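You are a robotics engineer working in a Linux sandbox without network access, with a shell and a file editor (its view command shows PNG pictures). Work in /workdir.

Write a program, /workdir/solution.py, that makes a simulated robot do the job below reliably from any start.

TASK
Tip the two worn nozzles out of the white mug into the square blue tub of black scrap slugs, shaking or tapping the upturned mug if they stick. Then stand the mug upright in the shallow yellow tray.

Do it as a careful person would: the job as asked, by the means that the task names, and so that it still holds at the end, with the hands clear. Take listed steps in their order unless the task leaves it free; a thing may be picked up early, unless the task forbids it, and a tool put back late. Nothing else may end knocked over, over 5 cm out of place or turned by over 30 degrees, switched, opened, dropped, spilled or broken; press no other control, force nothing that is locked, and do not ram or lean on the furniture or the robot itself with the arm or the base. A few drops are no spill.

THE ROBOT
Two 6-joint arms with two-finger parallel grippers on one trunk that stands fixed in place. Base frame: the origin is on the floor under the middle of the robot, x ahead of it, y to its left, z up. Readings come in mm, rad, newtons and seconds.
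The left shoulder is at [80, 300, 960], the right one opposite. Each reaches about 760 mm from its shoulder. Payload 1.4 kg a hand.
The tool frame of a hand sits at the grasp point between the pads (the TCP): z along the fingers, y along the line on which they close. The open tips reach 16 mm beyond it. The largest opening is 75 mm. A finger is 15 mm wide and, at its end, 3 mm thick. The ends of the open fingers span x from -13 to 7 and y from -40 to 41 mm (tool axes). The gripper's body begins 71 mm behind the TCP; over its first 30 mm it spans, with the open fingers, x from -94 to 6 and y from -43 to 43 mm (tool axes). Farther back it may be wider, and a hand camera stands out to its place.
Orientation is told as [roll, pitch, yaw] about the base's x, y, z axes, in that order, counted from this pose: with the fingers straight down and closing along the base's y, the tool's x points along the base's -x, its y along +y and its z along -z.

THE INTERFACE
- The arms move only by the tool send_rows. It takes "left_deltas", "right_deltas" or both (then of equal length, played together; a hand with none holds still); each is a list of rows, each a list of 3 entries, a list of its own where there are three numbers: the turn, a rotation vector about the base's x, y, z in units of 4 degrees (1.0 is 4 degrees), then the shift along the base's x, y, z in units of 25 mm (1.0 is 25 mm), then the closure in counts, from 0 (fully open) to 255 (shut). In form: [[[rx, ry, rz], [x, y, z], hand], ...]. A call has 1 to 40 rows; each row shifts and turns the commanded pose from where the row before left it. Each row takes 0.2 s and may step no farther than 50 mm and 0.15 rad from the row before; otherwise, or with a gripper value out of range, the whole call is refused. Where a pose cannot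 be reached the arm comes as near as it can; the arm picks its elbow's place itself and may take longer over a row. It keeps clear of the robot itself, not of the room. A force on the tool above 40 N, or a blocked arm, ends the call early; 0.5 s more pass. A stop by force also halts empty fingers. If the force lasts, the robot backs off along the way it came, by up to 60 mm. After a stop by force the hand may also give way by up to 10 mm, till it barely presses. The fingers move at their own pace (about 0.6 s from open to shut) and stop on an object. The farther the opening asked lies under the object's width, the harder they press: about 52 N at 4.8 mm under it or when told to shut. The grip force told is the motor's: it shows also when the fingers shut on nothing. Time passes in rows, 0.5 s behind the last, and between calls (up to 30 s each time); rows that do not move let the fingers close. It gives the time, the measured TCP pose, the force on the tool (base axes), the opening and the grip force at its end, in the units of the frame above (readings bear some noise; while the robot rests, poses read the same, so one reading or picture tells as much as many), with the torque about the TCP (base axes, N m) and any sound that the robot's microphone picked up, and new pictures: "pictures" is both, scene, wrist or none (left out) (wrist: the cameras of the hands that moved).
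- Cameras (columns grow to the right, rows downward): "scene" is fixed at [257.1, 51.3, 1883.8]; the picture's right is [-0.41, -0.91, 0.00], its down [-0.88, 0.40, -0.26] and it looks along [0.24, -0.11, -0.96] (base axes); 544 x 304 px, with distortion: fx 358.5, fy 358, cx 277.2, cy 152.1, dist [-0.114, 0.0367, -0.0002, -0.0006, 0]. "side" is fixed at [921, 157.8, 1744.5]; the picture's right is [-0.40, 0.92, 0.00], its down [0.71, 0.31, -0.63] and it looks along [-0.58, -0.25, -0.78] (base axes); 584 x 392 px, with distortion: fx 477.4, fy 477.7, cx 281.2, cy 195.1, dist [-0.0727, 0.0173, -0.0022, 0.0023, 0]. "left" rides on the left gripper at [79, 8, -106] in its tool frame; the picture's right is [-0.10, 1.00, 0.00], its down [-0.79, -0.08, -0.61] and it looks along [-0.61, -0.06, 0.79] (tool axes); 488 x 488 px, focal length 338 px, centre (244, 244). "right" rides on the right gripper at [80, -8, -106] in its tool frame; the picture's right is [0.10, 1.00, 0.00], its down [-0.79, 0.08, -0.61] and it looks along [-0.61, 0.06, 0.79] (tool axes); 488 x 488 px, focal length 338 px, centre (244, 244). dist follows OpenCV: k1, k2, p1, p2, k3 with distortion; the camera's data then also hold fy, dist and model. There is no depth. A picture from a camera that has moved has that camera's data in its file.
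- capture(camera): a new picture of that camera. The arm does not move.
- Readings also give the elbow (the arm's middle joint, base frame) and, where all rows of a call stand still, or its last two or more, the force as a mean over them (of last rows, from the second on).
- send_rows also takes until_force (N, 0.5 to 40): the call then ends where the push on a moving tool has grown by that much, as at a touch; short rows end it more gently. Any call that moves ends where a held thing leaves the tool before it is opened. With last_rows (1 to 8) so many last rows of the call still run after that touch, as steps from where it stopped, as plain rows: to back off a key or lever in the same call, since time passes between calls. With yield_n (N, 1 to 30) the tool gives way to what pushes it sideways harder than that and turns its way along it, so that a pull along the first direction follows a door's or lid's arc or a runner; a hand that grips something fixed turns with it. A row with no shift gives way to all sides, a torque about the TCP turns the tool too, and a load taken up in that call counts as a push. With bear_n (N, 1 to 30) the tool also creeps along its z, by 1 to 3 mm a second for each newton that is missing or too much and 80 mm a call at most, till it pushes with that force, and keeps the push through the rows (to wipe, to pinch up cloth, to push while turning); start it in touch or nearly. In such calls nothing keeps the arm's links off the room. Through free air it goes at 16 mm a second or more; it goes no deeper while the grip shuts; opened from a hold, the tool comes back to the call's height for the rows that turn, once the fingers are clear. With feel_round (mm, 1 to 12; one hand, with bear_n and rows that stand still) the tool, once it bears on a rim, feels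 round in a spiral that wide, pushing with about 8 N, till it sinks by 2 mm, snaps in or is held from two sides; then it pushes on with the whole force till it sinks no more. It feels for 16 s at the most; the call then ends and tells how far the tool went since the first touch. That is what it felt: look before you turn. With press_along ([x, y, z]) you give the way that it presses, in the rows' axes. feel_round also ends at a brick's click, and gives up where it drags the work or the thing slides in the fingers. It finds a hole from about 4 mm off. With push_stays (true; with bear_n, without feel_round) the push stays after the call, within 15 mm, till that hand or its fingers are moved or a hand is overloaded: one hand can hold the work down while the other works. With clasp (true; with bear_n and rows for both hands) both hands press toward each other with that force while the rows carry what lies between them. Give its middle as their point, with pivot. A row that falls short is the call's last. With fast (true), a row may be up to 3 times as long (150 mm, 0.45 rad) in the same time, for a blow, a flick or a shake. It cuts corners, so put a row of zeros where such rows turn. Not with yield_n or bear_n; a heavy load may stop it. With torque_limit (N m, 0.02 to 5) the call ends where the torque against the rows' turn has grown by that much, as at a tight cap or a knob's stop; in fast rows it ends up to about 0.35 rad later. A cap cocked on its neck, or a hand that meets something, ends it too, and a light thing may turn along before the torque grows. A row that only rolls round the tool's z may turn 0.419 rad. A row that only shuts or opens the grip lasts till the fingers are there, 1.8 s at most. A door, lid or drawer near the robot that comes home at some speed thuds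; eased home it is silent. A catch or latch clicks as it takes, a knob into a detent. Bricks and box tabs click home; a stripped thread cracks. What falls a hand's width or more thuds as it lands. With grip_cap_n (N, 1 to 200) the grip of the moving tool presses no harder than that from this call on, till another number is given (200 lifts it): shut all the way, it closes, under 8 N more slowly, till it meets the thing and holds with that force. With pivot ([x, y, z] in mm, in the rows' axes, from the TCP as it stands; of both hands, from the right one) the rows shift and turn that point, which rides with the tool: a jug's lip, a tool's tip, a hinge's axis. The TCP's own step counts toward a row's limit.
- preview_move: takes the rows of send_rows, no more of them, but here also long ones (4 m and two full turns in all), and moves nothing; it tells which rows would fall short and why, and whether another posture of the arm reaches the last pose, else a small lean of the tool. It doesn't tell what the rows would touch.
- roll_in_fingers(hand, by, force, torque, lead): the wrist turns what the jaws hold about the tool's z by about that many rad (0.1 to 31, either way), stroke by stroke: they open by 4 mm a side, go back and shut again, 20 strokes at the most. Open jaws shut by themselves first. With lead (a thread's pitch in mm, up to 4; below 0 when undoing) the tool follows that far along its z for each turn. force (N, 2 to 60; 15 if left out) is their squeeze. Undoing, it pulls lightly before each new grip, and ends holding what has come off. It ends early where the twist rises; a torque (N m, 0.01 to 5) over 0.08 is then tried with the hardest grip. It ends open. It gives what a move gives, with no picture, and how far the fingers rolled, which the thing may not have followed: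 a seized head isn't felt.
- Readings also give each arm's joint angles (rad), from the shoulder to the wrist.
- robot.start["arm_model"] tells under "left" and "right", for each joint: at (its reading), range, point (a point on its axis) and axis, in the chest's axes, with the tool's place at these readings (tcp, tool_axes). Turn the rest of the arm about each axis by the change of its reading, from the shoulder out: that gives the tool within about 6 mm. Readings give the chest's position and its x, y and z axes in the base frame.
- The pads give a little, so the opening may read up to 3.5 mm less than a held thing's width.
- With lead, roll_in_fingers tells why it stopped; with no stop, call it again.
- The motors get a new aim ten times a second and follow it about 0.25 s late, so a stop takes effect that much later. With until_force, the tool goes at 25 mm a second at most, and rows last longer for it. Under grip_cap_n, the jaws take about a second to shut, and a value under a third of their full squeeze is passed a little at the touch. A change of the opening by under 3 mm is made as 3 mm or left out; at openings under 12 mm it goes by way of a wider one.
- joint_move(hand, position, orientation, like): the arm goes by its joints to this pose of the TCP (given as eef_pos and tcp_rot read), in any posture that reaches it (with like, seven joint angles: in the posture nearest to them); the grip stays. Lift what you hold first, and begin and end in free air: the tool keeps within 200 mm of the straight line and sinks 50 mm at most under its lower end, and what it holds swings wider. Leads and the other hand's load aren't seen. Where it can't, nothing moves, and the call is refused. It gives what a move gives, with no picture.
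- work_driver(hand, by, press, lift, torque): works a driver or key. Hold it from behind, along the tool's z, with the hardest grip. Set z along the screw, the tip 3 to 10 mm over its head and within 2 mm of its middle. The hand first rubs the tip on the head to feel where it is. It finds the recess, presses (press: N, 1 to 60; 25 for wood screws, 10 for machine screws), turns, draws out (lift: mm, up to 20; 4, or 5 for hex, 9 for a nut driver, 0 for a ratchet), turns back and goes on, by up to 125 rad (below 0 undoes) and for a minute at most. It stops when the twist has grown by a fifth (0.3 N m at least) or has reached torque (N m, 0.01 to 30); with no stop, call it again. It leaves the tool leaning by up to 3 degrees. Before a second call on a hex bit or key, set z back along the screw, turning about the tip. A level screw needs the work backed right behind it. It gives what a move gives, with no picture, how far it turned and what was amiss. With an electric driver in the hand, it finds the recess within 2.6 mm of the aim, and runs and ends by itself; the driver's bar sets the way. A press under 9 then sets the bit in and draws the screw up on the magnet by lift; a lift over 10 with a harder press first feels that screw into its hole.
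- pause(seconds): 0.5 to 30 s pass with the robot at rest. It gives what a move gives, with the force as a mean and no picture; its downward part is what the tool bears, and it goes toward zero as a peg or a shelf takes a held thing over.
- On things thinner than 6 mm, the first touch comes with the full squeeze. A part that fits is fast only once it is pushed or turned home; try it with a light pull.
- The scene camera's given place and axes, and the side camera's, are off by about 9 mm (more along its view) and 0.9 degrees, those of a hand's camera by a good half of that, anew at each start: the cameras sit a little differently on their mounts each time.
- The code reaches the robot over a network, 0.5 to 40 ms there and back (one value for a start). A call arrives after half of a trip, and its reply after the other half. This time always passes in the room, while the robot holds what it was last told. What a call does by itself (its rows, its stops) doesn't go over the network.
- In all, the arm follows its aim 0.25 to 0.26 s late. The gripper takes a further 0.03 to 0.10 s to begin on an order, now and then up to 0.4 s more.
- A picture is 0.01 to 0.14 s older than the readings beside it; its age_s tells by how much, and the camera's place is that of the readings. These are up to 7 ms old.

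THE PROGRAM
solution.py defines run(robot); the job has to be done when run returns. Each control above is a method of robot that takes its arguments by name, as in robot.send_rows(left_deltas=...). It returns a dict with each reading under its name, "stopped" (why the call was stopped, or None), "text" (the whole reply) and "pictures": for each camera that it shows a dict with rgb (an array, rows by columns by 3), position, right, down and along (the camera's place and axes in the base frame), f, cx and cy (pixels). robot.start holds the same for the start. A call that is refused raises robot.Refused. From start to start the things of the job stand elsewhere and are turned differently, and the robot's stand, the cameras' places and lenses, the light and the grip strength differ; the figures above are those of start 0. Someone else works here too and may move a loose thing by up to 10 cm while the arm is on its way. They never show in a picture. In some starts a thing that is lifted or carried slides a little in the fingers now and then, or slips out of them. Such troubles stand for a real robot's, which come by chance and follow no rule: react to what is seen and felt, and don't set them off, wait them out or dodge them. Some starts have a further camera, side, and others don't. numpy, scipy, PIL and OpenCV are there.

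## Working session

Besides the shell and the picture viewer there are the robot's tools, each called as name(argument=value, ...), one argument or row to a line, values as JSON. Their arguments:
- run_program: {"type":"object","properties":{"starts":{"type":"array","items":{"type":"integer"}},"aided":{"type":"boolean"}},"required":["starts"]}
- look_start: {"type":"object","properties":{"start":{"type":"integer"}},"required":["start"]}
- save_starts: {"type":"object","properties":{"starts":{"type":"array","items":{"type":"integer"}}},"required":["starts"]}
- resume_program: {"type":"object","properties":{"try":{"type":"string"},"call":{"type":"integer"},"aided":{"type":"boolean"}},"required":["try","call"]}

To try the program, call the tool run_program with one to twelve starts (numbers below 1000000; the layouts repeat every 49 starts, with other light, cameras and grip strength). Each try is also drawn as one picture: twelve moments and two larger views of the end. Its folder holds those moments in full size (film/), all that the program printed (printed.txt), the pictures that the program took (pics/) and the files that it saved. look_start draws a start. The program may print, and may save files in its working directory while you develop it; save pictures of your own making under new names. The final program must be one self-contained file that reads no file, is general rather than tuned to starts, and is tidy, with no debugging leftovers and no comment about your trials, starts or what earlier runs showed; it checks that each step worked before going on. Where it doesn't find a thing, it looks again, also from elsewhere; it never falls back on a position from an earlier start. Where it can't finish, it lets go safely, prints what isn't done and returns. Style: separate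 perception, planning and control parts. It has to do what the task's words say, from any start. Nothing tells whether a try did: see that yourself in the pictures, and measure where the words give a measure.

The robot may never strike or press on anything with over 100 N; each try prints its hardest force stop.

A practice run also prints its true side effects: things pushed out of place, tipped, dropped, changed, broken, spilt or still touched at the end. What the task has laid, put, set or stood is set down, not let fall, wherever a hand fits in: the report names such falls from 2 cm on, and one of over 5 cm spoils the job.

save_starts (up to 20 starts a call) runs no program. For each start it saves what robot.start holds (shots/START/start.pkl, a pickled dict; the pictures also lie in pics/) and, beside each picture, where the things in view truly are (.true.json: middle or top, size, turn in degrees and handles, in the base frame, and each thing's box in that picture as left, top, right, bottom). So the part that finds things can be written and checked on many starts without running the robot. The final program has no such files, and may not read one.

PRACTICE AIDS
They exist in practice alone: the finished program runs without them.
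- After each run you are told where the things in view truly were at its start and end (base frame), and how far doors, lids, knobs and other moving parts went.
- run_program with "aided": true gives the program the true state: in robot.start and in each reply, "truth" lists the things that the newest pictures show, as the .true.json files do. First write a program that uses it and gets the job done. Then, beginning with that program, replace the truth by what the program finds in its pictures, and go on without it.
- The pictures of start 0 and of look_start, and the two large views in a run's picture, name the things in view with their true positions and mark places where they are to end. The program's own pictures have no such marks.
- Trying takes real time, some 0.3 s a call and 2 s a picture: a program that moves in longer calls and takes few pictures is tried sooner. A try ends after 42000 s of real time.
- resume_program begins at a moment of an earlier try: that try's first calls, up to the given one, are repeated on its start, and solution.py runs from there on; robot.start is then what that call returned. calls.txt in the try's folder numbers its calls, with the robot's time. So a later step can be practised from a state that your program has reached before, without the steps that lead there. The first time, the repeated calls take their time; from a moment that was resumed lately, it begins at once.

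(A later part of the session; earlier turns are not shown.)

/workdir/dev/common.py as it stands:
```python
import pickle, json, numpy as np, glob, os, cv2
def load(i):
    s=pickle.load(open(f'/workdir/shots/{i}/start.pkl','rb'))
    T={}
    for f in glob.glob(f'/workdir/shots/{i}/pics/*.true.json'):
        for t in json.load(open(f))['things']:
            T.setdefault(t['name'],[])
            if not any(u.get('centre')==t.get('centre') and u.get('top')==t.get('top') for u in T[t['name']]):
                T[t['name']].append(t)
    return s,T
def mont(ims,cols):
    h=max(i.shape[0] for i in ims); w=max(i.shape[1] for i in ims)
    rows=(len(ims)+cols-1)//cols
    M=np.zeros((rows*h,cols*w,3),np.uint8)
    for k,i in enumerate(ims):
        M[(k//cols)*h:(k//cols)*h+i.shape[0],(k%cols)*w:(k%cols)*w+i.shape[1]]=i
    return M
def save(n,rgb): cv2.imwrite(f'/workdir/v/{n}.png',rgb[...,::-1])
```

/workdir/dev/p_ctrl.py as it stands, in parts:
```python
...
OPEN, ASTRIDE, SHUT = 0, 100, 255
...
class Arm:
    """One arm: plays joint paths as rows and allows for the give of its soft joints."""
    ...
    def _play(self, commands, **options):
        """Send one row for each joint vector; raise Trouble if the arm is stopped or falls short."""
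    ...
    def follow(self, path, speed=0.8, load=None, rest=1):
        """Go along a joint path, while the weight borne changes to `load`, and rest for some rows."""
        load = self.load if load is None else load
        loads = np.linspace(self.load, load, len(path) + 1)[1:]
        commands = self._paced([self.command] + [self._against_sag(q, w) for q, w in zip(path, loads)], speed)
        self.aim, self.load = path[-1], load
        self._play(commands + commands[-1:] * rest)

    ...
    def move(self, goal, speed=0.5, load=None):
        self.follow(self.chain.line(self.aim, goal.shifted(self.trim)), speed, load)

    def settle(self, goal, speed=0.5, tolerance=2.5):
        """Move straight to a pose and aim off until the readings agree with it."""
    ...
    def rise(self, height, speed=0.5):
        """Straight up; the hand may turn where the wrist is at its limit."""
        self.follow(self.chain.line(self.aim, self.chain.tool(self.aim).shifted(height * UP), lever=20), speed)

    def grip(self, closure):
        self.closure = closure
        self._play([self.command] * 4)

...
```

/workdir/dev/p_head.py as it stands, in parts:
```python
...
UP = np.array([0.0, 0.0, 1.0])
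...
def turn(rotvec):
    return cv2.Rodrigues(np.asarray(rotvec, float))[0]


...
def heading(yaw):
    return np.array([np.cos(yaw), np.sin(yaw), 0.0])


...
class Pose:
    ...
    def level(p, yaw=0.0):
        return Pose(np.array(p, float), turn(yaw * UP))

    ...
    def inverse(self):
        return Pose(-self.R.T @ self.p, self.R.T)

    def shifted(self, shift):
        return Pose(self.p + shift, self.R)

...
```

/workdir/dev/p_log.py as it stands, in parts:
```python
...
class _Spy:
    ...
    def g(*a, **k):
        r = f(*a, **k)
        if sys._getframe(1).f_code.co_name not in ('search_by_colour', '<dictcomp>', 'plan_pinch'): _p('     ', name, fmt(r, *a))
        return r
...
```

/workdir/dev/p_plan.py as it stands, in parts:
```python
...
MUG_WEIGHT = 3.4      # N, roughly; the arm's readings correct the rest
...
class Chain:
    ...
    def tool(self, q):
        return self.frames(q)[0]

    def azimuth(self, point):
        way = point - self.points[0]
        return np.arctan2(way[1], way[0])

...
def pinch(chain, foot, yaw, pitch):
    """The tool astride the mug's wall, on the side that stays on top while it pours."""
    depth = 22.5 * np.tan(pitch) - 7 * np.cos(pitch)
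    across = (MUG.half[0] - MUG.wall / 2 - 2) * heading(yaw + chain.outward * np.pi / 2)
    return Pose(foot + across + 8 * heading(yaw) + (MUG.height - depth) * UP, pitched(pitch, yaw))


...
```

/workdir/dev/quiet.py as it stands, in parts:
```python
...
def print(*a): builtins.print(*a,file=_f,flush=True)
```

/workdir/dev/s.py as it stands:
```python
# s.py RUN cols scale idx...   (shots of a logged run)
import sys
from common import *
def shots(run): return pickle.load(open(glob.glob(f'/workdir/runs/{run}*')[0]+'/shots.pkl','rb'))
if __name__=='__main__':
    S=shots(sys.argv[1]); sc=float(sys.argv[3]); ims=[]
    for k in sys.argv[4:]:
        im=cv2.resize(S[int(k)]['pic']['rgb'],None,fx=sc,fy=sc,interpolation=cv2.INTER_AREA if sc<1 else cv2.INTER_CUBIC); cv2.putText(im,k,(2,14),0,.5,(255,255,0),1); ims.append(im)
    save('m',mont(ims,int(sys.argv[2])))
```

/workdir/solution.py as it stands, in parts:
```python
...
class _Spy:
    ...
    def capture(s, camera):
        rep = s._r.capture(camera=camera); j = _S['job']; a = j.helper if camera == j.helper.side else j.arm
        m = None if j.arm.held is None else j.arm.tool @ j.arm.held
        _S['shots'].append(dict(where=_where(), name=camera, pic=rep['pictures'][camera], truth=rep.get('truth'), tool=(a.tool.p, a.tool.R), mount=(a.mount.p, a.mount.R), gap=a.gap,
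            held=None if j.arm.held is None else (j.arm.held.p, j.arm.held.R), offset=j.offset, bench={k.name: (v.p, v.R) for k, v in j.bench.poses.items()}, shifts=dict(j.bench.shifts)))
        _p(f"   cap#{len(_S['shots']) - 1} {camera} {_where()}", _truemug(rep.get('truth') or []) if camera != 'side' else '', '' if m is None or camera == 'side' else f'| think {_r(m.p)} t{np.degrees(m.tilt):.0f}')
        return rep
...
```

View /workdir/v/m.png

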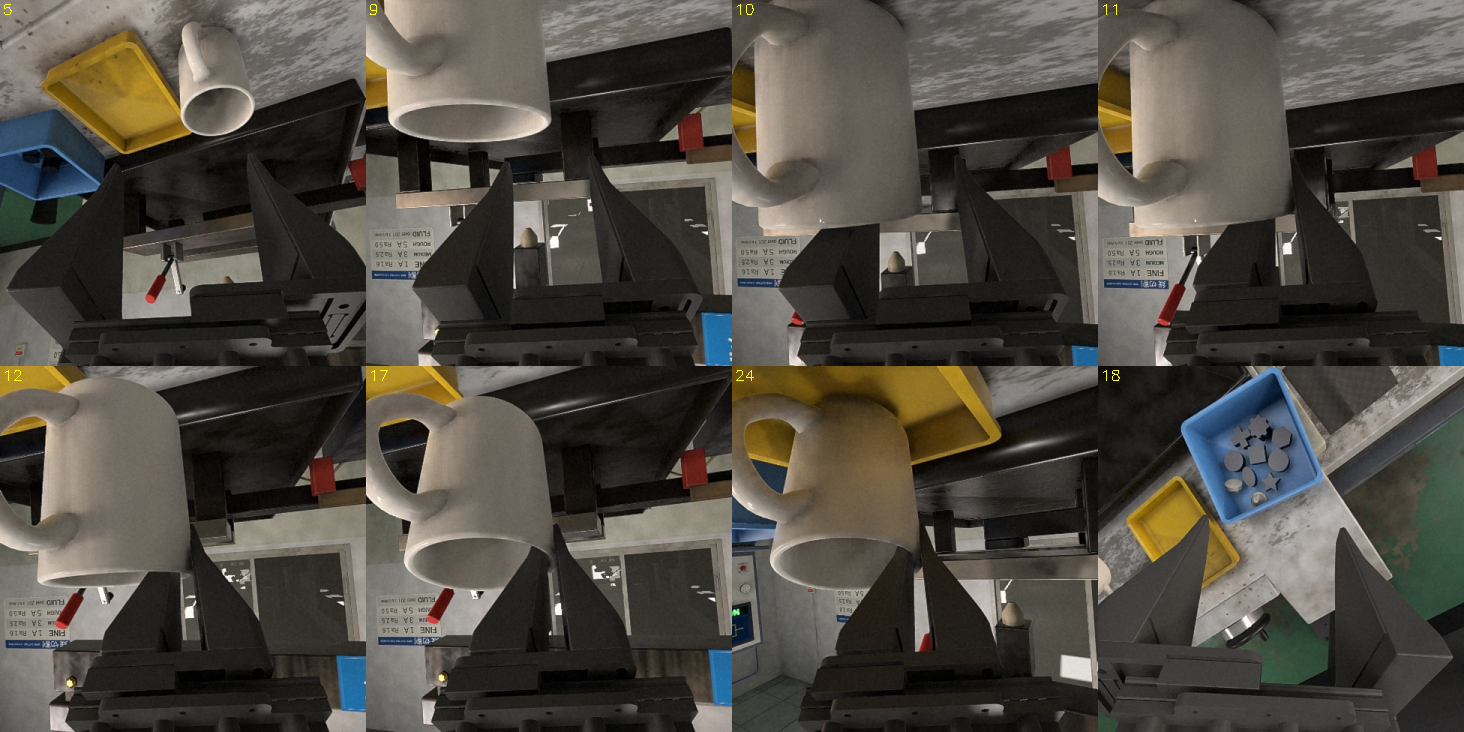

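```bash
cd /workdir/runs; for d in 008_start1 008_start33 010_start1; do echo $d; (cat $d/dbg.txt $d/printed.txt) 2>/dev/null | grep -E "^(shut|bear|lift|over|pour|back|show)|mug" | cut -c1-150 | sed 's/| zle.*//' ; done; for d in 006*; do echo $d; (cat $d/dbg.txt $d/printed.txt) 2>/dev/null | grep -oE "gap [0-9.]+| h\[[^]]*\]" | tr '\n' ' ' | cut -c1-400; echo; done; grep -n "pitched\|g=\|grip" 006_start3/solution.py | tail -12 | cut -c1-200
```

```text
008_start1
       mug [502, 204, 907] y180 t0 h[ 93. -46.  40.] 
       mug [502, 204, 907] y180 t0 h[ 93. -46. -14.] 
       mug [502, 204, 907] y180 t0 h[ 74. -46. -46.] 
shut l t 12.6 at [530. 240. 954.] err [1. 1. 6.] [-0.1 -0.7  0.1] gap 9.0  
       mug [508, 203, 908] y-173 t1 h[ 68. -52. -40.] 
bear l t 14.3 at [533. 240. 956.] err [3. 1. 9.] [-0.2 -1.4  0.2] gap 9.0  
lift l t 15.9 at [530. 240. 981.] err [ 1.  0. -7.] [0.  0.1 0.1] gap 9.0  
       mug [506, 203, 934] y-173 t1 h[ 71. -52. -39.] 
lift l t 17.6 at [ 532.  239. 1042.] err [ 2. -0. -6.] [0.  0.1 0.1] gap 9.0  
       mug [508, 203, 994] y-173 t1 h[ 71. -52. -39.] 
over l t 20.5 at [ 490.  -85. 1050.] err [0. 1. 8.] [-1. -1. -0.] gap 9.0  
       mug [453, -105, 999] y159 t1 h[ 75. -50. -39.] 
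pour92 l t 26.7 at [ 503. -104. 1030.] err [-0.  2.  9.] [-1.5 -0.6 -0.1] gap 8.8  
       mug [501, -44, 997] y143 t89 h[ 66. -61. -33.] 
pour108 l t 29.0 at [ 497. -122. 1022.] err [2. 2. 4.] [-1.1 -0.1  0.2] gap 8.8  
       mug [501, -58, 1008] y147 t105 h[ 63. -61. -32.] 
pour117 l t 31.0 at [ 491. -133. 1030.] err [1. 2. 2.] [-0.8  0.1  0.2] gap 8.8  
       mug [496, -70, 1028] y152 t114 h[ 60. -59. -31.] 
pour129 l t 33.1 at [ 482. -142. 1044.] err [0. 3. 7.] [-1.1 -0.1  0.1] gap 8.8  
       mug [489, -85, 1059] y164 t127 h[ 58. -57. -31.] 
back l t 38.3 at [ 493.  -85. 1043.] err [ 4.  1. -0.] [ 0.  -0.1  0.2] gap 8.6  
       mug [457, -106, 991] y161 t1 h[ 75. -51. -36.] 
008_start33
       mug [502, 35, 907] y180 t0 h[ 92. -69.  44.] 
       mug [502, 35, 907] y180 t0 h[ 89. -68.  -8.] 
       mug [502, 35, 907] y180 t0 h[ 71. -68. -39.] 
shut l t 12.4 at [541.  65. 955.] err [ 0. -1.  7.] [-0.6 -0.6 -0.3] gap 7.8  
       mug [508, 31, 908] y-172 t1 h[ 65. -75. -30.] 
bear l t 14.3 at [542.  64. 956.] err [ 1. -2.  8.] [-0.7 -0.9 -0.1] gap 7.8  
lift l t 15.8 at [540.  65. 980.] err [-0. -0. -7.] [-0.1  0.5 -0.1] gap 7.4  
       mug [507, 32, 931] y-172 t1 h[ 68. -75. -27.] 
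lift l t 17.6 at [ 542.   65. 1040.] err [ 1. -1. -8.] [-0.   0.5 -0. ] gap 7.4  
       mug [508, 31, 990] y-172 t1 h[ 69. -75. -27.] 
pour e 0.0 137.93491315294148
pour e 0.041666666666666664 135.30409869938637
pour e 0.08333333333333333 139.29920666954706
pour e 0.125 148.5830774953797
pour e 0.16666666666666666 150.21850995359694
pour e 0.20833333333333331 150.3159643493774
pour e 0.25 149.42827705629486
pour e 0.29166666666666663 147.86464686048942
pour e 0.3333333333333333 145.8306817294407
pour e 0.375 143.47754034697653
pour e 0.41666666666666663 140.93116125537597
pour e 0.4583333333333333 138.3145414054312
pour e 0.5 135.7701890917541
pour e 0.5416666666666666 133.49051395214474
pour e 0.5833333333333333 131.77227185750928
pour e 0.625 110.10577444326668
pour e 0.6666666666666666 81.52355640070652
pour e 0.7083333333333333 67.76830568740957
pour e 0.75 56.68472399047312
pour e 0.7916666666666666 44.65630516457486
pour e 0.8333333333333333 31.266699998606327
pour e 0.875 17.22105640340851
over l t 20.9 at [ 522. -154.  968.] err [22. 10. 55.] [-3.3 -6.1  2.3] gap 7.4  
       mug [486, -174, 916] y-177 t9 h[ 68. -71. -25.] 
pour94 l t 27.2 at [ 560. -254. 1022.] err [ 1.  3. 11.] [-0.8 -0.4  0.2] gap 7.4  
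       mug [597, -212, 973] y108 t94 h[ 63. -87. -27.] 
pour107 l t 29.4 at [ 548. -268. 1021.] err [  3.   1. -10.] [0.4 0.6 0. ] gap 7.4  
       mug [593, -224, 985] y101 t106 h[ 59. -88. -26.] 
back l t 33.9 at [ 531. -159.  967.] err [32.  5. 54.] [-4.9 -7.8  3.8] gap 7.4  
       mug [499, -182, 915] y-175 t6 h[ 68. -72. -22.] 
010_start1
       mug [502, 204, 907] y180 t0 h[130. -45.  53.] 
       mug [502, 204, 907] y180 t0 h[128. -46.   3.] 
       mug [502, 204, 907] y180 t0 h[105. -46. -16.] 
       mug [502, 204, 907] y180 t0 h[ 75. -45. -42.] 
shut l t 38.9 at [532. 238. 947.] err [ 1. -1.  6.] [-0.  -0.9 -0.1] gap 9.6  
       mug [509, 201, 909] y-171 t3 h[ 68. -55. -35.] 
bear l t 40.6 at [533. 239. 948.] err [ 2. -0.  7.] [ 0.  -1.1  0.1] gap 9.6  
lift l t 43.0 at [ 535.  239. 1035.] err [ 3. -0. -6.] [ 0.1 -0.1 -0. ] gap 9.4  
       mug [511, 201, 995] y-170 t2 h[ 70. -55. -33.] 
show l t 45.3 at [ 454.  127. 1098.] err [-2.  2.  3.] [-0.2 -0.3 -0.3] gap 9.4  
show l t 48.0 at [ 454.  127. 1098.] err [-2.  7. -6.] [-15.3  -0.4  -0.3] gap 9.4  ['left hand out of reach, approached as far as the arm can: row 2 
006_start10
gap 75.1 gap 75.1 gap 75.1  h[-168. -268.   69.] gap 75.1  h[40. -0. 64.] gap 75.1 gap 75.1 gap 75.1  h[23. -0.  3.] gap 13.9  h[22.  1.  4.] gap 13.9 gap 13.9  h[23.  1.  3.] gap 13.9 gap 13.9 gap 13.9 gap 13.9 gap 13.9 gap 13.9  h[23.  5. -6.] gap 13.9  h[20.  0.  5.] gap 13.9 gap 13.9 gap 13.9  h[20.  0.  5.] gap 13.9  h[20.  0.  5.] gap 13.9  h[20.  2.  5.] gap 75.1  h[14.  7. 12.] gap 75.1  h

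006_start15
gap 75.0 gap 75.0 gap 75.0  h[-144.  -38.   65.] gap 75.0  h[40. -1. 65.] gap 75.0 gap 75.0 gap 75.0  h[22. -0.  2.] gap 13.7  h[25.  1.  2.] gap 13.7 gap 13.7  h[27. -0.  1.] gap 13.7 gap 13.7 gap 13.7 gap 13.7 gap 13.7 gap 13.7  h[ 6. -2. 16.] gap 13.7  h[30.  7. 10.] gap 13.7 gap 13.7 gap 13.7  h[26.  0.  2.] gap 13.7  h[26. -1.  2.] gap 13.7  h[25.  1.  1.] gap 74.8  h[16. -8. 10.] gap 74.8  h

006_start24
gap 75.0 gap 75.0 gap 75.0  h[  89. -188.   67.] gap 75.0  h[40.  1. 65.] gap 75.0 gap 75.0 gap 75.0  h[23.  0.  2.] gap 13.8  h[21.  0.  2.] gap 13.8 gap 13.8  h[22.  1. -1.] gap 13.8 gap 13.8 gap 13.8 gap 13.6 gap 13.6 gap 13.6  h[ 5. -7.  7.] gap 13.6  h[22. -0.  4.] gap 13.8 gap 13.8 gap 13.8  h[20.  1.  1.] gap 13.8  h[19.  3.  2.] gap 13.6  h[18.  2.  2.] gap 74.8  h[35.  1.  0.] gap 74.8  h

006_start3
gap 74.9 gap 74.9 gap 74.9  h[-145.  -40.   62.] gap 74.9  h[39.  1. 64.] gap 74.9 gap 74.9 gap 74.9  h[24. -0.  2.] gap 13.8  h[23. -1.  3.] gap 13.8 gap 13.8  h[24.  1.  2.] gap 13.8 gap 13.8 gap 13.8 gap 13.8 gap 13.8 gap 13.8  h[11. -3. 10.] gap 13.8  h[28.  3.  7.] gap 13.8 gap 13.8 gap 13.8  h[25.  2.  3.] gap 13.8  h[24.  1.  1.] gap 13.8  h[23.  2.  2.] gap 74.9  h[29.  2.  2.] gap 74.9  h

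006_start33
gap 75.0 gap 75.0 gap 75.0  h[ -50. -267.   72.] gap 75.0  h[42.  1. 64.] gap 75.0 gap 75.0 gap 75.0  h[23.  1.  3.] gap 13.9  h[23.  0.  3.] gap 13.9 gap 13.9  h[25.  1.  3.] gap 0.0 gap 0.0 gap 0.0 gap 0.0 gap 0.0 gap 0.0  h[  36. -310. -101.] gap 0.0  h[160. 243. -64.] gap 0.0 gap 0.0 gap 0.0  h[128. 126. -40.] gap 0.0  h[ 96. 125. -53.] gap 0.0  h[ 93. 127. -54.] gap 74.4  h[ 91. 126. -54.] ga

006_start4
gap 75.0 gap 75.0 gap 75.0  h[-160. -250.   68.] gap 75.0  h[39. -1. 66.] gap 75.0 gap 75.0 gap 75.0  h[23. -0.  4.] gap 13.9  h[22.  1.  4.] gap 13.9 gap 13.9  h[24.  3.  3.] gap 13.9 gap 13.9 gap 13.9 gap 13.9 gap 13.9 gap 13.9  h[22. 10. -7.] gap 13.9  h[18.  4.  1.] gap 13.9 gap 13.9 gap 13.9  h[21.  3.  2.] gap 13.9  h[21.  3.  2.] gap 13.9  h[19.  2.  2.] gap 75.0  h[20. 10.  4.] gap 75.0  h

006_start6
gap 74.9 gap 74.9 gap 74.9  h[ -86. -139.   62.] gap 74.9  h[39.  0. 64.] gap 74.9 gap 74.9 gap 74.9  h[24.  0.  2.] gap 13.9  h[24. -2.  2.] gap 13.9 gap 13.9  h[27. -2.  2.] gap 13.9 gap 13.9 gap 13.9 gap 13.9 gap 13.9 gap 13.9  h[24. -2. -3.] gap 13.9  h[28. -2.  3.] gap 13.9 gap 13.9 gap 13.9  h[26. -2.  1.] gap 13.9  h[26. -2.  2.] gap 13.9  h[25. -2.  1.] gap 74.9  h[25. -1.  2.] gap 74.9  h

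006_start8
gap 75.0 gap 75.0 gap 75.0  h[-108.  -46.   69.] gap 75.0  h[37. -1. 64.] gap 75.0 gap 75.0 gap 75.0  h[27.  1.  1.] gap 0.0  h[26.  0.  1.] gap 0.0 gap 0.0  h[99.  3.  8.] gap 0.0 gap 0.0 gap 0.0 gap 0.0 gap 0.0 gap 0.0  h[ -33. -353.  177.] gap 0.0  h[115. 366.  59.] gap 0.0 gap 0.0 gap 0.0  h[ 23. 159. 103.] gap 0.0  h[-10. 157.  90.] gap 0.0  h[-10. 161.  89.] gap 74.8  h[-11. 160.  89.] gap 7

124:    rep=L.go(g+[0,0,45],Rg,speed=.4,tag='lift',pictures='both')
131:    Ru=pitched(a,-0.15); qs,_=K.ik(np.r_[tub[:2],955+78]-Ru@[0,0,0]-[66,-10,0],Ru,L.qw)
137:    L.go(np.r_[g[:2],1035],Rg); L.go(*K.fk(path[0]),tag='over')
140:        if j>i: L.follow(path[i:j],speed=.6,hold=2,tag='pour%d'%tl[min(j,25)-1],pictures='both' if j==25 else 'none')
141:    L.follow(path[::-1],tag='back',pictures='both')
143:    ty=(np.radians(tr['yaw'])+np.pi/2+np.radians(115))%np.pi-np.radians(115); yaw=np.clip(ty,-1.0,0.2); Rp=pitched(a,yaw); f=np.array([np.cos(yaw),np.sin(yaw),0])
144:    g=top+10*f-Rp@tm
145:    L.go(np.r_[g[:2],1035],Rp); L.go(g+[0,0,35],Rp,tag='above'); L.fix(tag='fix',pictures='both')
146:    L.go(g,Rp,speed=.3,tag='down',pictures='scene'); L.trim*=0
147:    L.go(g-[0,0,3],Rp,W=0,speed=.2,tag='rest',pictures='both')
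148:    L.follow([L.qw],g=0,hold=3,tag='open',pictures='scene')
149:    L.go(g-50*f+[0,0,50],Rp,speed=.6,tag='out',pictures='scene')
```

```bash
cd /workdir/runs; (cat 007_start33/dbg.txt 007_start33/printed.txt) 2>/dev/null | cut -c1-220 | sed 's/| zle.*//' | tail -32; echo; (cat 006_start33/dbg.txt 006_start33/printed.txt) 2>/dev/null| grep -A3 -E "^(lift|shut)" | cut -c1-260 | head -12
```

```text
18.0 [454.7, 34.5, 981.8] 13.9 55.3  [([501.0, 36.0, 949.0], 1)] []
18.7 [455.7, 34.5, 990.1] 13.9 55.4  [([502.0, 35.0, 957.0], 1)] []
19.4 [456.1, 33.7, 998.0] 13.9 54.8  [([502.0, 35.0, 965.0], 1)] []
20.2 [455.7, 32.7, 1004.3] 13.9 54.9  [([502.0, 35.0, 971.0], 1)] []
21.2 [461.8, 30.3, 1029.2] 0.0 35.1 stopped in row 1 (left hand):  [([420.0, 77.0, 891.0], 86)] []
21.9 [461.6, 29.5, 1032.1] 0.0 34.6  [([413.0, 78.0, 890.0], 89)] []
22.6 [462.3, 28.6, 1039.1] 0.0 35.4  [([413.0, 78.0, 890.0], 89)] []
23.4 [462.3, 28.3, 1044.8] 0.0 35.7  [([413.0, 78.0, 890.0], 89)] []
24.1 [462.8, 28.6, 1050.6] 0.0 35.3  [([413.0, 78.0, 890.0], 89)] []

shut l t 13.7 at [455.  34. 938.] err [ 0. -1.  1.] [-0.2 -0.2 -0.1] gap 13.9  
       mug [502, 35, 908] y-179 t0 h[23.  0.  3.] | zle [535, 35, 877] y-89 t0 | zle [505, 35, 877] y-90 t0
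bear l t 15.7 at [456.  34. 940.] err [ 1. -1.  3.] [-0.4 -0.5  0.2] gap 13.9  
lift l t 17.2 at [455.  34. 974.] err [-0. -1. -7.] [ 0.3  0.2 -0. ] gap 13.9  
       mug [501, 36, 942] y-179 t1 h[25.  1.  3.] | zle [533, 37, 911] y-89 t1 | zle [503, 37, 911] y-89 t1
end [  64.   74.   20.   20.  145. -114.] (np.float64(121.54521835136836), array([ 545.26774903, -240.15798101,  965.1484799 ]))
pour e 0.0 90.80400025342021
```

run_program(
  starts=[1,2,3,33],
  aided=true,
)

```text
start 1: the program ran to its end; ended at 108 s after 59 calls; force stops 0; side effects: none; picture: runs/012_start1/film.png
truly, at the start (base frame, mm): mug middle [502.0, 204.0, 907.0], turned 180.0 degrees; slug tub middle [466.0, -114.0, 895.0], turned -56.0 degrees; flush nozzle middle [535.0, 204.0, 877.0], turned -90.0 degrees; flush nozzle middle [505.0, 204.0, 877.0], turned -90.0 degrees; count tray top [520.0, 69.0, 864.0], turned -90.0 degrees; cross slug middle [439.0, -149.0, 871.0], turned -143.0 degrees; round slug middle [475.0, -157.0, 871.0], turned -121.0 degrees; spline slug middle [424.0, -118.0, 885.0], turned 4.0 degrees; square slug middle [461.0, -120.0, 871.0], turned 107.0 degrees; oval slug middle [496.0, -128.0, 871.0], turned -150.0 degrees; hexagon slug middle [431.0, -85.0, 871.0], turned 118.0 degrees; round slug middle [466.0, -84.0, 871.0], turned 49.0 degrees; star slug middle [499.0, -91.0, 871.0], turned 121.0 degrees; counting tray middle [520.0, 69.0, 875.0], turned -90.0 degrees; wire cutter three length handwheel middle [327.0, 40.0, 787.0], turned to 0.0 degrees (shut 0.0, open 360.0); shop rag middle [650.0, -410.0, 687.0], its own corners [[563.0, -331.0, 686.0], [562.0, -491.0, 686.0], [739.0, -499.0, 686.0], [738.0, -322.0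, 686.0]], 99% lying open
truly, at the end (base frame, mm): mug middle [517.0, 73.0, 911.0], turned 167.0 degrees; slug tub middle [466.0, -114.0, 895.0], turned -56.0 degrees; flush nozzle middle [459.0, -46.0, 873.0], turned 53.0 degrees; cross slug middle [439.0, -149.0, 871.0], turned -143.0 degrees; round slug middle [475.0, -157.0, 871.0], turned -121.0 degrees; spline slug middle [424.0, -118.0, 885.0], turned 4.0 degrees; square slug middle [461.0, -120.0, 871.0], turned 107.0 degrees; oval slug middle [496.0, -128.0, 871.0], turned -150.0 degrees; hexagon slug middle [431.0, -85.0, 871.0], turned 118.0 degrees; round slug middle [466.0, -84.0, 871.0], turned 49.0 degrees; star slug middle [499.0, -91.0, 871.0], turned 121.0 degrees
truly, parts that move: wire cutter three length handwheel turns from 0 (shut) to 360 (open) degrees: 0 at the start, 0 to 0 on the way, 0 at the end; wire cutter three toggle clamp turns from 0 (shut) to 72 (open) degrees: -0 at the start, -0 to -0 on the way, -0 at the end; wire cutter three clamp arm turns from 0 (shut) to 72 (open) degrees: 1 at the start, 1 to 1 on the way, 1 at the end; wire cutter three clamp pad slides from 0 (shut) to 2 (open) mm: -0 at the start, -0 to -0 on the way, -0 at the end

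start 2: the program ran to its end; ended at 95 s after 58 calls; force stops 0; side effects: none; picture: runs/012_start2/film.png
truly, at the start (base frame, mm): mug middle [513.0, 160.0, 907.0], turned 180.0 degrees; slug tub middle [570.0, -185.0, 895.0], turned -134.0 degrees; flush nozzle middle [546.0, 160.0, 877.0], turned -90.0 degrees; flush nozzle middle [516.0, 160.0, 877.0], turned -90.0 degrees; count tray top [556.0, 18.0, 864.0], turned 96.0 degrees; round slug middle [530.0, -203.0, 871.0], turned 161.0 degrees; oval slug middle [563.0, -217.0, 871.0], turned 133.0 degrees; cross slug middle [530.0, -166.0, 871.0], turned 139.0 degrees; square slug middle [564.0, -181.0, 871.0], turned 29.0 degrees; star slug middle [600.0, -212.0, 871.0], turned 43.0 degrees; spline slug middle [557.0, -144.0, 885.0], turned -73.0 degrees; round slug middle [600.0, -178.0, 871.0], turned -29.0 degrees; hexagon slug middle [591.0, -145.0, 871.0], turned 41.0 degrees; wire cutter three length handwheel middle [377.0, 40.0, 787.0], turned to 0.0 degrees (shut 0.0, open 360.0); counting tray middle [556.0, 18.0, 875.0], turned 96.0 degrees; shop rag middle [700.0, -410.0, 687.0], its own corners [[613.0, -331.0, 686.0], [612.0, -491.0, 686.0], [789.0, -499.0, 686.0], [788.0, -322.0, 686.0]], 99% lying open
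truly, at the end (base frame, mm): mug middle [583.0, 8.0, 911.0], turned -170.0 degrees; slug tub middle [570.0, -185.0, 895.0], turned -134.0 degrees; flush nozzle middle [556.0, -259.0, 873.0], turned 21.0 degrees; flush nozzle middle [533.0, -138.0, 877.0], turned 38.0 degrees; count tray top [556.0, 18.0, 864.0], turned 96.0 degrees; round slug middle [530.0, -203.0, 871.0], turned 161.0 degrees; oval slug middle [563.0, -217.0, 871.0], turned 133.0 degrees; cross slug middle [530.0, -166.0, 871.0], turned 139.0 degrees; square slug middle [563.0, -181.0, 871.0], turned 29.0 degrees; star slug middle [600.0, -212.0, 871.0], turned 43.0 degrees; spline slug middle [557.0, -144.0, 885.0], turned -73.0 degrees; round slug middle [600.0, -178.0, 871.0], turned -29.0 degrees
truly, parts that move: wire cutter three length handwheel turns from 0 (shut) to 360 (open) degrees: 0 at the start, 0 to 0 on the way, 0 at the end; wire cutter three toggle clamp turns from 0 (shut) to 72 (open) degrees: -0 at the start, -0 to -0 on the way, -0 at the end; wire cutter three clamp arm turns from 0 (shut) to 72 (open) degrees: 1 at the start, 1 to 1 on the way, 1 at the end; wire cutter three clamp pad slides from 0 (shut) to 2 (open) mm: -0 at the start, -0 to -0 on the way, -0 at the end

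start 3: the program ran to its end; ended at 94 s after 53 calls; force stops 0; side effects: none; picture: runs/012_start3/film.png
truly, at the start (base frame, mm): mug middle [502.0, 255.0, 907.0], turned 180.0 degrees; slug tub middle [490.0, -174.0, 895.0], turned 76.0 degrees; flush nozzle middle [535.0, 255.0, 877.0], turned -90.0 degrees; flush nozzle middle [505.0, 255.0, 877.0], turned -90.0 degrees; count tray top [520.0, 120.0, 864.0], turned -90.0 degrees; round slug middle [468.0, -194.0, 871.0], turned -179.0 degrees; star slug middle [451.0, -166.0, 871.0], turned -107.0 degrees; hexagon slug middle [492.0, -220.0, 871.0], turned -109.0 degrees; square slug middle [498.0, -174.0, 871.0], turned -121.0 degrees; oval slug middle [480.0, -142.0, 871.0], turned -17.0 degrees; spline slug middle [521.0, -203.0, 885.0], turned 137.0 degrees; cross slug middle [535.0, -170.0, 871.0], turned -11.0 degrees; round slug middle [515.0, -138.0, 871.0], turned 11.0 degrees; wire cutter three length handwheel middle [327.0, 40.0, 787.0], turned to 0.0 degrees (shut 0.0, open 360.0); counting tray middle [520.0, 120.0, 875.0], turned -90.0 degrees; shop rag middle [650.0, -410.0, 687.0], its own corners [[563.0, -331.0, 686.0], [562.0, -491.0, 686.0], [739.0, -499.0, 686.0], [738.0, -322.0, 686.0]], 99% lying open
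truly, at the end (base frame, mm): mug middle [539.0, 120.0, 911.0], turned -173.0 degrees; slug tub middle [490.0, -174.0, 895.0], turned 76.0 degrees; flush nozzle middle [521.0, -243.0, 873.0], turned -145.0 degrees; flush nozzle middle [439.0, -225.0, 873.0], turned 22.0 degrees; counting tray middle [520.0, 120.0, 875.0], turned -90.0 degrees; wire cutter three length handwheel middle [327.0, 40.0, 787.0], turned to 0.0 degrees (shut 0.0, open 360.0); round slug middle [515.0, -138.0, 871.0], turned 11.0 degrees; oval slug middle [480.0, -142.0, 871.0], turned -17.0 degrees; cross slug middle [535.0, -170.0, 871.0], turned -11.0 degrees; square slug middle [498.0, -174.0, 871.0], turned -121.0 degrees; star slug middle [450.0, -166.0, 871.0], turned -106.0 degrees; wire cutter three toggle clamp middle [766.0, -90.0, 1092.0], turned to -0.0 degrees (shut 0.0, open 72.0); hexagon slug middle [492.0, -219.0, 871.0], turned -110.0 degrees; round slug middle [468.0, -194.0, 871.0], turned -179.0 degrees; spline slug middle [522.0, -203.0, 885.0], turned 137.0 degrees; wire cutter three clamp arm middle [838.0, -90.0, 1077.0], turned to 1.0 degrees (shut 0.0, open 72.0)
truly, parts that move: wire cutter three length handwheel turns from 0 (shut) to 360 (open) degrees: 0 at the start, 0 to 0 on the way, 0 at the end; wire cutter three toggle clamp turns from 0 (shut) to 72 (open) degrees: -0 at the start, -0 to -0 on the way, -0 at the end; wire cutter three clamp arm turns from 0 (shut) to 72 (open) degrees: 1 at the start, 1 to 1 on the way, 1 at the end; wire cutter three clamp pad slides from 0 (shut) to 2 (open) mm: -0 at the start, -0 to -0 on the way, -0 at the end
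Not done: the left arm was stopped (out of reach)

start 33: the program ran to its end; ended at 109 s after 63 calls; force stops 0; side effects: none; picture: runs/012_start33/film.png
truly, at the start (base frame, mm): mug middle [502.0, 35.0, 907.0], turned 180.0 degrees; slug tub middle [530.0, -255.0, 895.0], turned -90.0 degrees; flush nozzle middle [535.0, 35.0, 877.0], turned -90.0 degrees; flush nozzle middle [505.0, 35.0, 877.0], turned -90.0 degrees; count tray top [520.0, -100.0, 864.0], turned -90.0 degrees; cross slug middle [488.0, -269.0, 871.0], turned -177.0 degrees; spline slug middle [493.0, -235.0, 885.0], turned -29.0 degrees; round slug middle [514.0, -296.0, 871.0], turned -155.0 degrees; square slug middle [523.0, -257.0, 871.0], turned 73.0 degrees; hexagon slug middle [517.0, -211.0, 871.0], turned 85.0 degrees; oval slug middle [547.0, -283.0, 871.0], turned 177.0 degrees; round slug middle [547.0, -230.0, 871.0], turned 15.0 degrees; star slug middle [570.0, -253.0, 871.0], turned 87.0 degrees; counting tray middle [520.0, -100.0, 875.0], turned -90.0 degrees; wire cutter three length handwheel middle [327.0, -10.0, 787.0], turned to 0.0 degrees (shut 0.0, open 360.0); shop rag middle [650.0, -460.0, 687.0], its own corners [[563.0, -381.0, 686.0], [562.0, -541.0, 686.0], [739.0, -549.0, 686.0], [738.0, -372.0, 686.0]], 99% lying open
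truly, at the end (base frame, mm): mug middle [546.0, -115.0, 911.0], turned -143.0 degrees; slug tub middle [530.0, -255.0, 895.0], turned -90.0 degrees; flush nozzle middle [474.0, -213.0, 873.0], turned 80.0 degrees; flush nozzle middle [467.0, -250.0, 877.0], turned 38.0 degrees; count tray top [520.0, -100.0, 864.0], turned -90.0 degrees; cross slug middle [488.0, -269.0, 871.0], turned -177.0 degrees; round slug middle [514.0, -296.0, 871.0], turned -155.0 degrees; spline slug middle [493.0, -235.0, 885.0], turned -29.0 degrees; square slug middle [523.0, -257.0, 871.0], turned 73.0 degrees; oval slug middle [547.0, -283.0, 871.0], turned 177.0 degrees; hexagon slug middle [517.0, -211.0, 871.0], turned 85.0 degrees; round slug middle [547.0, -230.0, 871.0], turned 15.0 degrees; star slug middle [570.0, -253.0, 871.0], turned 87.0 degrees; counting tray middle [520.0, -100.0, 875.0], turned -90.0 degrees
truly, parts that move: wire cutter three length handwheel turns from 0 (shut) to 360 (open) degrees: 0 at the start, 0 to 0 on the way, 0 at the end; wire cutter three toggle clamp turns from 0 (shut) to 72 (open) degrees: -0 at the start, -0 to -0 on the way, -0 at the end; wire cutter three clamp arm turns from 0 (shut) to 72 (open) degrees: 1 at the start, 1 to 1 on the way, 1 at the end; wire cutter three clamp pad slides from 0 (shut) to 2 (open) mm: -0 at the start, -0 to -0 on the way, -0 at the end
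```

```bash
cd /workdir/dev; cat > g.sh <<'EOF'
#!/bin/bash
# gap and in-hand tilt history
for d in /workdir/runs/$1*; do echo -n "$(basename $d): "; grep -E " l |cap.*(left|scene)" $d/dbg.txt | awk '/ l /{for(i=1;i<=NF;i++) if($i ~ /^g[0-9]/ && $i!=g){g=$i; printf "%s@%s ",$i,$1}} /think/{for(i=1;i<=NF;i++) if($i ~ /^t[0-9]/) printf "%s%s",$i,(k++%2?" ":"/")}'; echo; grep -E "reach|stopped|Trace|Error" $d/dbg.txt | cut -c1-420; done
EOF
chmod +x g.sh; ./g.sh 012; grep -E "pick_up n|cap#1[0-2] |plan_pinch" ../runs/012_start1/dbg.txt | tail -9 | cut -c1-150; grep -B3 "reach" ../runs/012_start3/dbg.txt | cut -c1-200 | head -3; python s.py 012_start33 4 0.75 10 11 12 17
```

```text
012_start1: g75.0@2.8 g46.0@32.4 g10.4@39.2 t1/t0 t1/t1 t54/t55 t131/t135 t1/t0 t1/t0 g10.2@92.1 t2/t1 t2/t1 t3/t2 g45.2@101.1 
012_start2: g75.0@2.7 g46.0@28.1 g9.9@35.0 t1/t0 g9.5@37.0 g7.5@39.6 t4/t1 g7.3@44.7 t60/t56 t133/t136 t7/t0 t7/t0 g6.6@75.4 t13/t1 t13/t1 g6.2@82.0 g5.9@86.1 t20/t4 g46.0@87.7 
012_start3: g74.9@2.9 g46.0@33.4 g9.9@41.8 t0/t0 g9.4@46.4 t1/t1 g9.1@52.2 t57/t55 g8.3@59.8 t131/t135 g7.8@70.9 t9/t0 t10/t0 t10/t0 t10/t0 t13/t3 g45.8@94.2 
 94.2 l stand n4 at[556,152,956] e[6,-1,13][-1,-3,0] g45.8 F[-0,0,-0]  ["left hand out of reach, approached as far as the arm can: row 1 (row 1: the arm can't take that pose from this posture; short by 0.0 mm and 0.052 rad)"]
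012_start33: g75.0@2.7 g45.9@35.3 g9.6@43.2 t0/t0 g9.3@45.4 t2/t1 g8.7@52.4 t58/t56 t58/t55 g7.8@61.8 t133/t135 g7.1@71.4 t11/t1 t11/t1 t12/t1 t12/t1 t15/t4 g45.9@100.9 g46.2@103.2 
 34.1 l pick_up n5 at[530,237,1000] e[-0,-2,5][-1,-0,-0] g46.0 F[-1,-0,1]  
 35.4 l pick_up n4 at[530,239,997] e[0,-0,2][-0,-1,0] g46.0 F[3,-1,3]  
 37.4 l pick_up n7 at[532,239,948] e[1,-0,1][-0,-1,0] g46.0 F[-0,0,2]  
   cap#10 left pick_up mug [521,204,860] y180 t0 noz [535,204,877] [505,204,877] 
 39.2 l pick_up n4 at[532,240,947] e[1,1,0][-0,-1,0] g10.4 F[-3,1,2]  
   cap#11 left pick_up mug [525,207,860] y-175 t1 noz [540,208,877] [509,206,877] | think [518,206,865] t0
 41.2 l pick_up n7 at[532,240,948] e[2,0,2][-0,-1,-0] g10.4 F[-4,1,-2]  
 43.7 l pick_up n10 at[533,240,1036] e[3,1,-11][-0,0,0] g10.4 F[-0,0,-6]  
   cap#12 left pick_up mug [526,207,948] y-175 t1 noz [540,208,964] [510,206,965] | think [518,206,954] t1
 89.5 l stand n4 at[551,154,958] e[0,0,-2][-0,-1,0] g7.8 F[1,0,-1]  
 92.3 l stand n11 at[555,152,954] e[4,-2,11][-1,-3,0] g7.8 F[-0,1,5]  
   cap#24 left stand mug [549,119,866] y170 t13 noz [521,-243,873] [439,-225,873] | think [539,120,873] t3
```

```bash
cd /workdir/dev; python - <<'EOF'
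import pickle,glob
print(open('/workdir/runs/007_start33/calls.txt').read()[-900:])
EOF
cat > e1.py <<'EOF'
import builtins
_f=open('dbg.txt','w')
def P(*a,**k): builtins.print(*a,file=_f,flush=True,**k)
def run(robot):
    arm=Arm(robot,'left'); ch=arm.chain
    def mug():
        T=robot.capture(camera='left')['truth']; m=[t for t in T if t['name']=='mug'][0]
        return np.array(m['centre'])-19*heading(np.radians(m['yaw'])),m['yaw'],m['tilt']
    m=[t for t in robot.start['truth'] if t['name']=='mug'][0]; c=np.array(m['centre'])+[19,0,0]; c[2]=860
    arm.rise(150)
    for pd,dd,fw,cap in TRIALS:
        pitch=np.radians(pd); yaw=ch.azimuth(c+[0,39,0]); g=pinch(ch,c,yaw,pitch).shifted(-dd*UP+(fw-8)*heading(yaw))
        arm.closure=ASTRIDE; arm.move(g.shifted(55*UP),speed=.8); arm.settle(g,speed=.35,tolerance=2)
        c0,y0,_=mug(); rel=arm.tool.p-c0
        arm.closure=SHUT; arm._play([arm.command]*7,grip_cap_n=cap)
        c1,y1,t1=mug(); arm.held=arm.tool.inverse()@Pose.level(c)
        P(f'p{pd} dd{dd} fw{fw} cap{cap}: depth{47.5-rel[2]:.0f} fw{rel@heading(yaw):.0f} moved{(c1-c0)@heading(yaw):.0f} dyaw{(y1-y0+180)%360-180:.0f} | shut {arm.gap} t{t1:.0f}',end='')
        def note(tag,pic=True):
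            P(f' | {tag} {arm.gap}'+(f' t{mug()[2]:.0f}' if pic else ''),end='')
        try:
            arm.follow([arm.aim],speed=.2,load=MUG_WEIGHT); arm.rise(100,speed=.4); note('lift')
            arm._play([arm.command]*30); note('still',0)
            top=ch.tool(arm.aim); f=heading(yaw); n=np.cross(UP,f)
            for tag,ax,a in (('roll',f,55),('up',n,-30),('down',n,25)):
                arm.move(Pose(top.p,turn(ax*np.radians(a))@top.R),speed=.6); arm.move(top,speed=.6); note(tag,tag=='down')
            c2,y2,t2=mug(); tm=arm.tool.inverse()@Pose(c2,turn(-n*np.radians(t2))); goal=Pose.level(np.r_[c[:2],907.5])@tm.inverse()
            arm.move(goal.shifted(15*UP)); arm.move(goal.shifted(-3*UP),speed=.2,load=0.); arm.grip(ASTRIDE); arm.held=None
            c,_,t=mug(); c[2]=860; arm.rise(60,speed=.4); arm.trim*=0; P('')
            if t>10: return
        except Trouble as e: P(e); return
EOF
cat > ex.sh <<'EOF'
#!/bin/bash
cd /workdir/dev; (cat p_head.py p_perc.py p_plan.py p_ctrl.py $1; echo "$2") > /workdir/solution.py; python -m py_compile /workdir/solution.py
EOF
chmod +x ex.sh; ./ex.sh e1.py "TRIALS=[(40,0,8,200),(40,0,8,25),(40,-6,8,200),(40,-6,3,200),(30,0,8,200),(30,0,3,200),(50,-5,5,200),(40,0,0,200),(40,6,8,200),(22,0,5,200)]"
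```

```text
1 1.6 s send_rows
2 3.3 s send_rows
3 4.8 s send_rows
4 7.6 s send_rows
5 8.7 s send_rows
6 10.4 s send_rows
7 11.6 s send_rows
8 13.7 s send_rows
9 15.7 s send_rows
10 17.2 s send_rows
11 18.0 s send_rows
12 18.7 s send_rows
13 19.4 s send_rows
14 20.2 s send_rows
15 21.2 s send_rows
16 21.9 s send_rows
17 22.6 s send_rows
18 23.4 s send_rows
19 24.1 s send_rows
```

run_program(
  starts=[0,3],
  aided=true,
)

```text
start 0: the program ran to its end; ended at 64 s after 33 calls; force stops 0; side effects: none; picture: runs/013_start0/film.png
truly, at the start (base frame, mm): mug middle [502.0, 170.0, 907.0], turned 180.0 degrees; slug tub middle [558.0, -151.0, 895.0], turned 79.0 degrees; flush nozzle middle [535.0, 170.0, 877.0], turned -90.0 degrees; flush nozzle middle [505.0, 170.0, 877.0], turned -90.0 degrees; count tray top [531.0, 41.0, 864.0], turned -91.0 degrees; round slug middle [537.0, -173.0, 871.0], turned -176.0 degrees; hexagon slug middle [563.0, -196.0, 871.0], turned -106.0 degrees; star slug middle [518.0, -145.0, 871.0], turned -104.0 degrees; square slug middle [566.0, -151.0, 871.0], turned -117.0 degrees; spline slug middle [591.0, -178.0, 885.0], turned 140.0 degrees; clover slug middle [593.0, -178.0, 871.0], turned 147.0 degrees; oval slug middle [546.0, -120.0, 871.0], turned -14.0 degrees; wire cutter three length handwheel middle [327.0, 90.0, 787.0], turned to 0.0 degrees (shut 0.0, open 360.0); cross slug middle [602.0, -145.0, 871.0], turned -8.0 degrees; round slug middle [581.0, -114.0, 871.0], turned 14.0 degrees; counting tray middle [531.0, 41.0, 875.0], turned -91.0 degrees
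truly, at the end (base frame, mm): mug middle [515.0, 177.0, 907.0], turned -164.0 degrees; slug tub middle [558.0, -151.0, 895.0], turned 79.0 degrees; flush nozzle middle [532.0, 163.0, 877.0], turned -79.0 degrees; flush nozzle middle [513.0, 184.0, 877.0], turned -74.0 degrees; count tray top [531.0, 41.0, 864.0], turned -91.0 degrees; round slug middle [537.0, -173.0, 871.0], turned -176.0 degrees; hexagon slug middle [563.0, -196.0, 871.0], turned -106.0 degrees; star slug middle [518.0, -145.0, 871.0], turned -104.0 degrees; counting tray middle [531.0, 41.0, 875.0], turned -91.0 degrees; square slug middle [566.0, -151.0, 871.0], turned -117.0 degrees; spline slug middle [591.0, -178.0, 885.0], turned 140.0 degrees; clover slug middle [593.0, -178.0, 871.0], turned 147.0 degrees; oval slug middle [546.0, -120.0, 871.0], turned -14.0 degrees; cross slug middle [602.0, -145.0, 871.0], turned -8.0 degrees; round slug middle [581.0, -114.0, 871.0], turned 14.0 degrees; shop rag middle [650.0, -360.0, 687.0], its own corners [[563.0, -281.0, 686.0], [562.0, -441.0, 686.0], [739.0, -449.0, 686.0], [738.0, -272.0, 686.0]], 99% lying open
truly, parts that move: wire cutter three length handwheel turns from 0 (shut) to 360 (open) degrees: 0 at the start, 0 to 0 on the way, 0 at the end

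start 3: the program ran to its end; ended at 251 s after 125 calls; force stops 0; side effects: none; picture: runs/013_start3/film.png
truly, at the start (base frame, mm): mug middle [502.0, 255.0, 907.0], turned 180.0 degrees; slug tub middle [490.0, -174.0, 895.0], turned 76.0 degrees; flush nozzle middle [535.0, 255.0, 877.0], turned -90.0 degrees; flush nozzle middle [505.0, 255.0, 877.0], turned -90.0 degrees; count tray top [520.0, 120.0, 864.0], turned -90.0 degrees; round slug middle [468.0, -194.0, 871.0], turned -179.0 degrees; star slug middle [451.0, -166.0, 871.0], turned -107.0 degrees; hexagon slug middle [492.0, -220.0, 871.0], turned -109.0 degrees; square slug middle [498.0, -174.0, 871.0], turned -121.0 degrees; oval slug middle [480.0, -142.0, 871.0], turned -17.0 degrees; spline slug middle [521.0, -203.0, 885.0], turned 137.0 degrees; cross slug middle [535.0, -170.0, 871.0], turned -11.0 degrees; round slug middle [515.0, -138.0, 871.0], turned 11.0 degrees; wire cutter three length handwheel middle [327.0, 40.0, 787.0], turned to 0.0 degrees (shut 0.0, open 360.0); counting tray middle [520.0, 120.0, 875.0], turned -90.0 degrees; shop rag middle [650.0, -410.0, 687.0], its own corners [[563.0, -331.0, 686.0], [562.0, -491.0, 686.0], [739.0, -499.0, 686.0], [738.0, -322.0, 686.0]], 99% lying open
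truly, at the end (base frame, mm): mug middle [523.0, 283.0, 907.0], turned -85.0 degrees; slug tub middle [490.0, -174.0, 895.0], turned 76.0 degrees; flush nozzle middle [538.0, 290.0, 877.0], turned -64.0 degrees; flush nozzle middle [511.0, 285.0, 877.0], turned 98.0 degrees; count tray top [520.0, 120.0, 864.0], turned -90.0 degrees; round slug middle [468.0, -194.0, 871.0], turned -179.0 degrees; star slug middle [451.0, -166.0, 871.0], turned -107.0 degrees; hexagon slug middle [492.0, -220.0, 871.0], turned -109.0 degrees; square slug middle [498.0, -174.0, 871.0], turned -121.0 degrees; oval slug middle [480.0, -142.0, 871.0], turned -17.0 degrees; spline slug middle [521.0, -203.0, 885.0], turned 137.0 degrees; counting tray middle [520.0, 120.0, 875.0], turned -90.0 degrees; cross slug middle [535.0, -170.0, 871.0], turned -11.0 degrees; round slug middle [515.0, -138.0, 871.0], turned 11.0 degrees; wire cutter three length handwheel middle [327.0, 40.0, 787.0], turned to 0.0 degrees (shut 0.0, open 360.0); shop rag middle [650.0, -410.0, 687.0], its own corners [[563.0, -331.0, 686.0], [562.0, -491.0, 686.0], [739.0, -499.0, 686.0], [738.0, -322.0, 686.0]], 99% lying open
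truly, parts that move: wire cutter three length handwheel turns from 0 (shut) to 360 (open) degrees: 0 at the start, 0 to 0 on the way, 0 at the end
```

```bash
cd /workdir/runs; cat 013_start0/dbg.txt 013_start3/dbg.txt
```

```text
p40 dd0 fw8 cap200: depth14 fw7 moved3 dyaw5 | shut 10.4 t2 | lift 7.2 t8 | still 7.2 | roll 7.0 | up 6.7 | down 6.4 t14
p40 dd0 fw8 cap25: depth13 fw8 moved1 dyaw2 | shut 10.4 t0the left arm was stopped (stopped in row 7 (left hand): the held thing left the tool; the commanded pose is now the measured one)
p40 dd0 fw8 cap200: depth14 fw8 moved3 dyaw3 | shut 10.4 t0 | lift 10.4 t1 | still 10.4 | roll 10.4 | up 9.6 | down 9.6 t3
p40 dd0 fw8 cap25: depth13 fw8 moved3 dyaw5 | shut 12.2 t1 | lift 7.0 t11 | still 7.0 | roll 7.0 | up 7.0 | down 7.0 t11
p40 dd-6 fw8 cap200: depth6 fw8 moved8 dyaw8 | shut 8.3 t1 | lift 8.3 t1 | still 8.3 | roll 8.3 | up 8.3 | down 8.3 t1
p40 dd-6 fw3 cap200: depth6 fw2 moved-0 dyaw1 | shut 8.3 t0 | lift 8.3 t1 | still 8.3 | roll 7.8 | up 7.8 | down 7.8 t2
p30 dd0 fw8 cap200: depth7 fw8 moved2 dyaw3 | shut 12.5 t0 | lift 7.5 t9 | still 7.5 | roll 6.8 | up 6.0 | down 6.0 t18
p30 dd0 fw3 cap200: depth5 fw2 moved-2 dyaw-2 | shut 9.6 t1the left arm was stopped (stopped in row 7 (left hand): the held thing left the tool; the commanded pose is now the measured one)
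```

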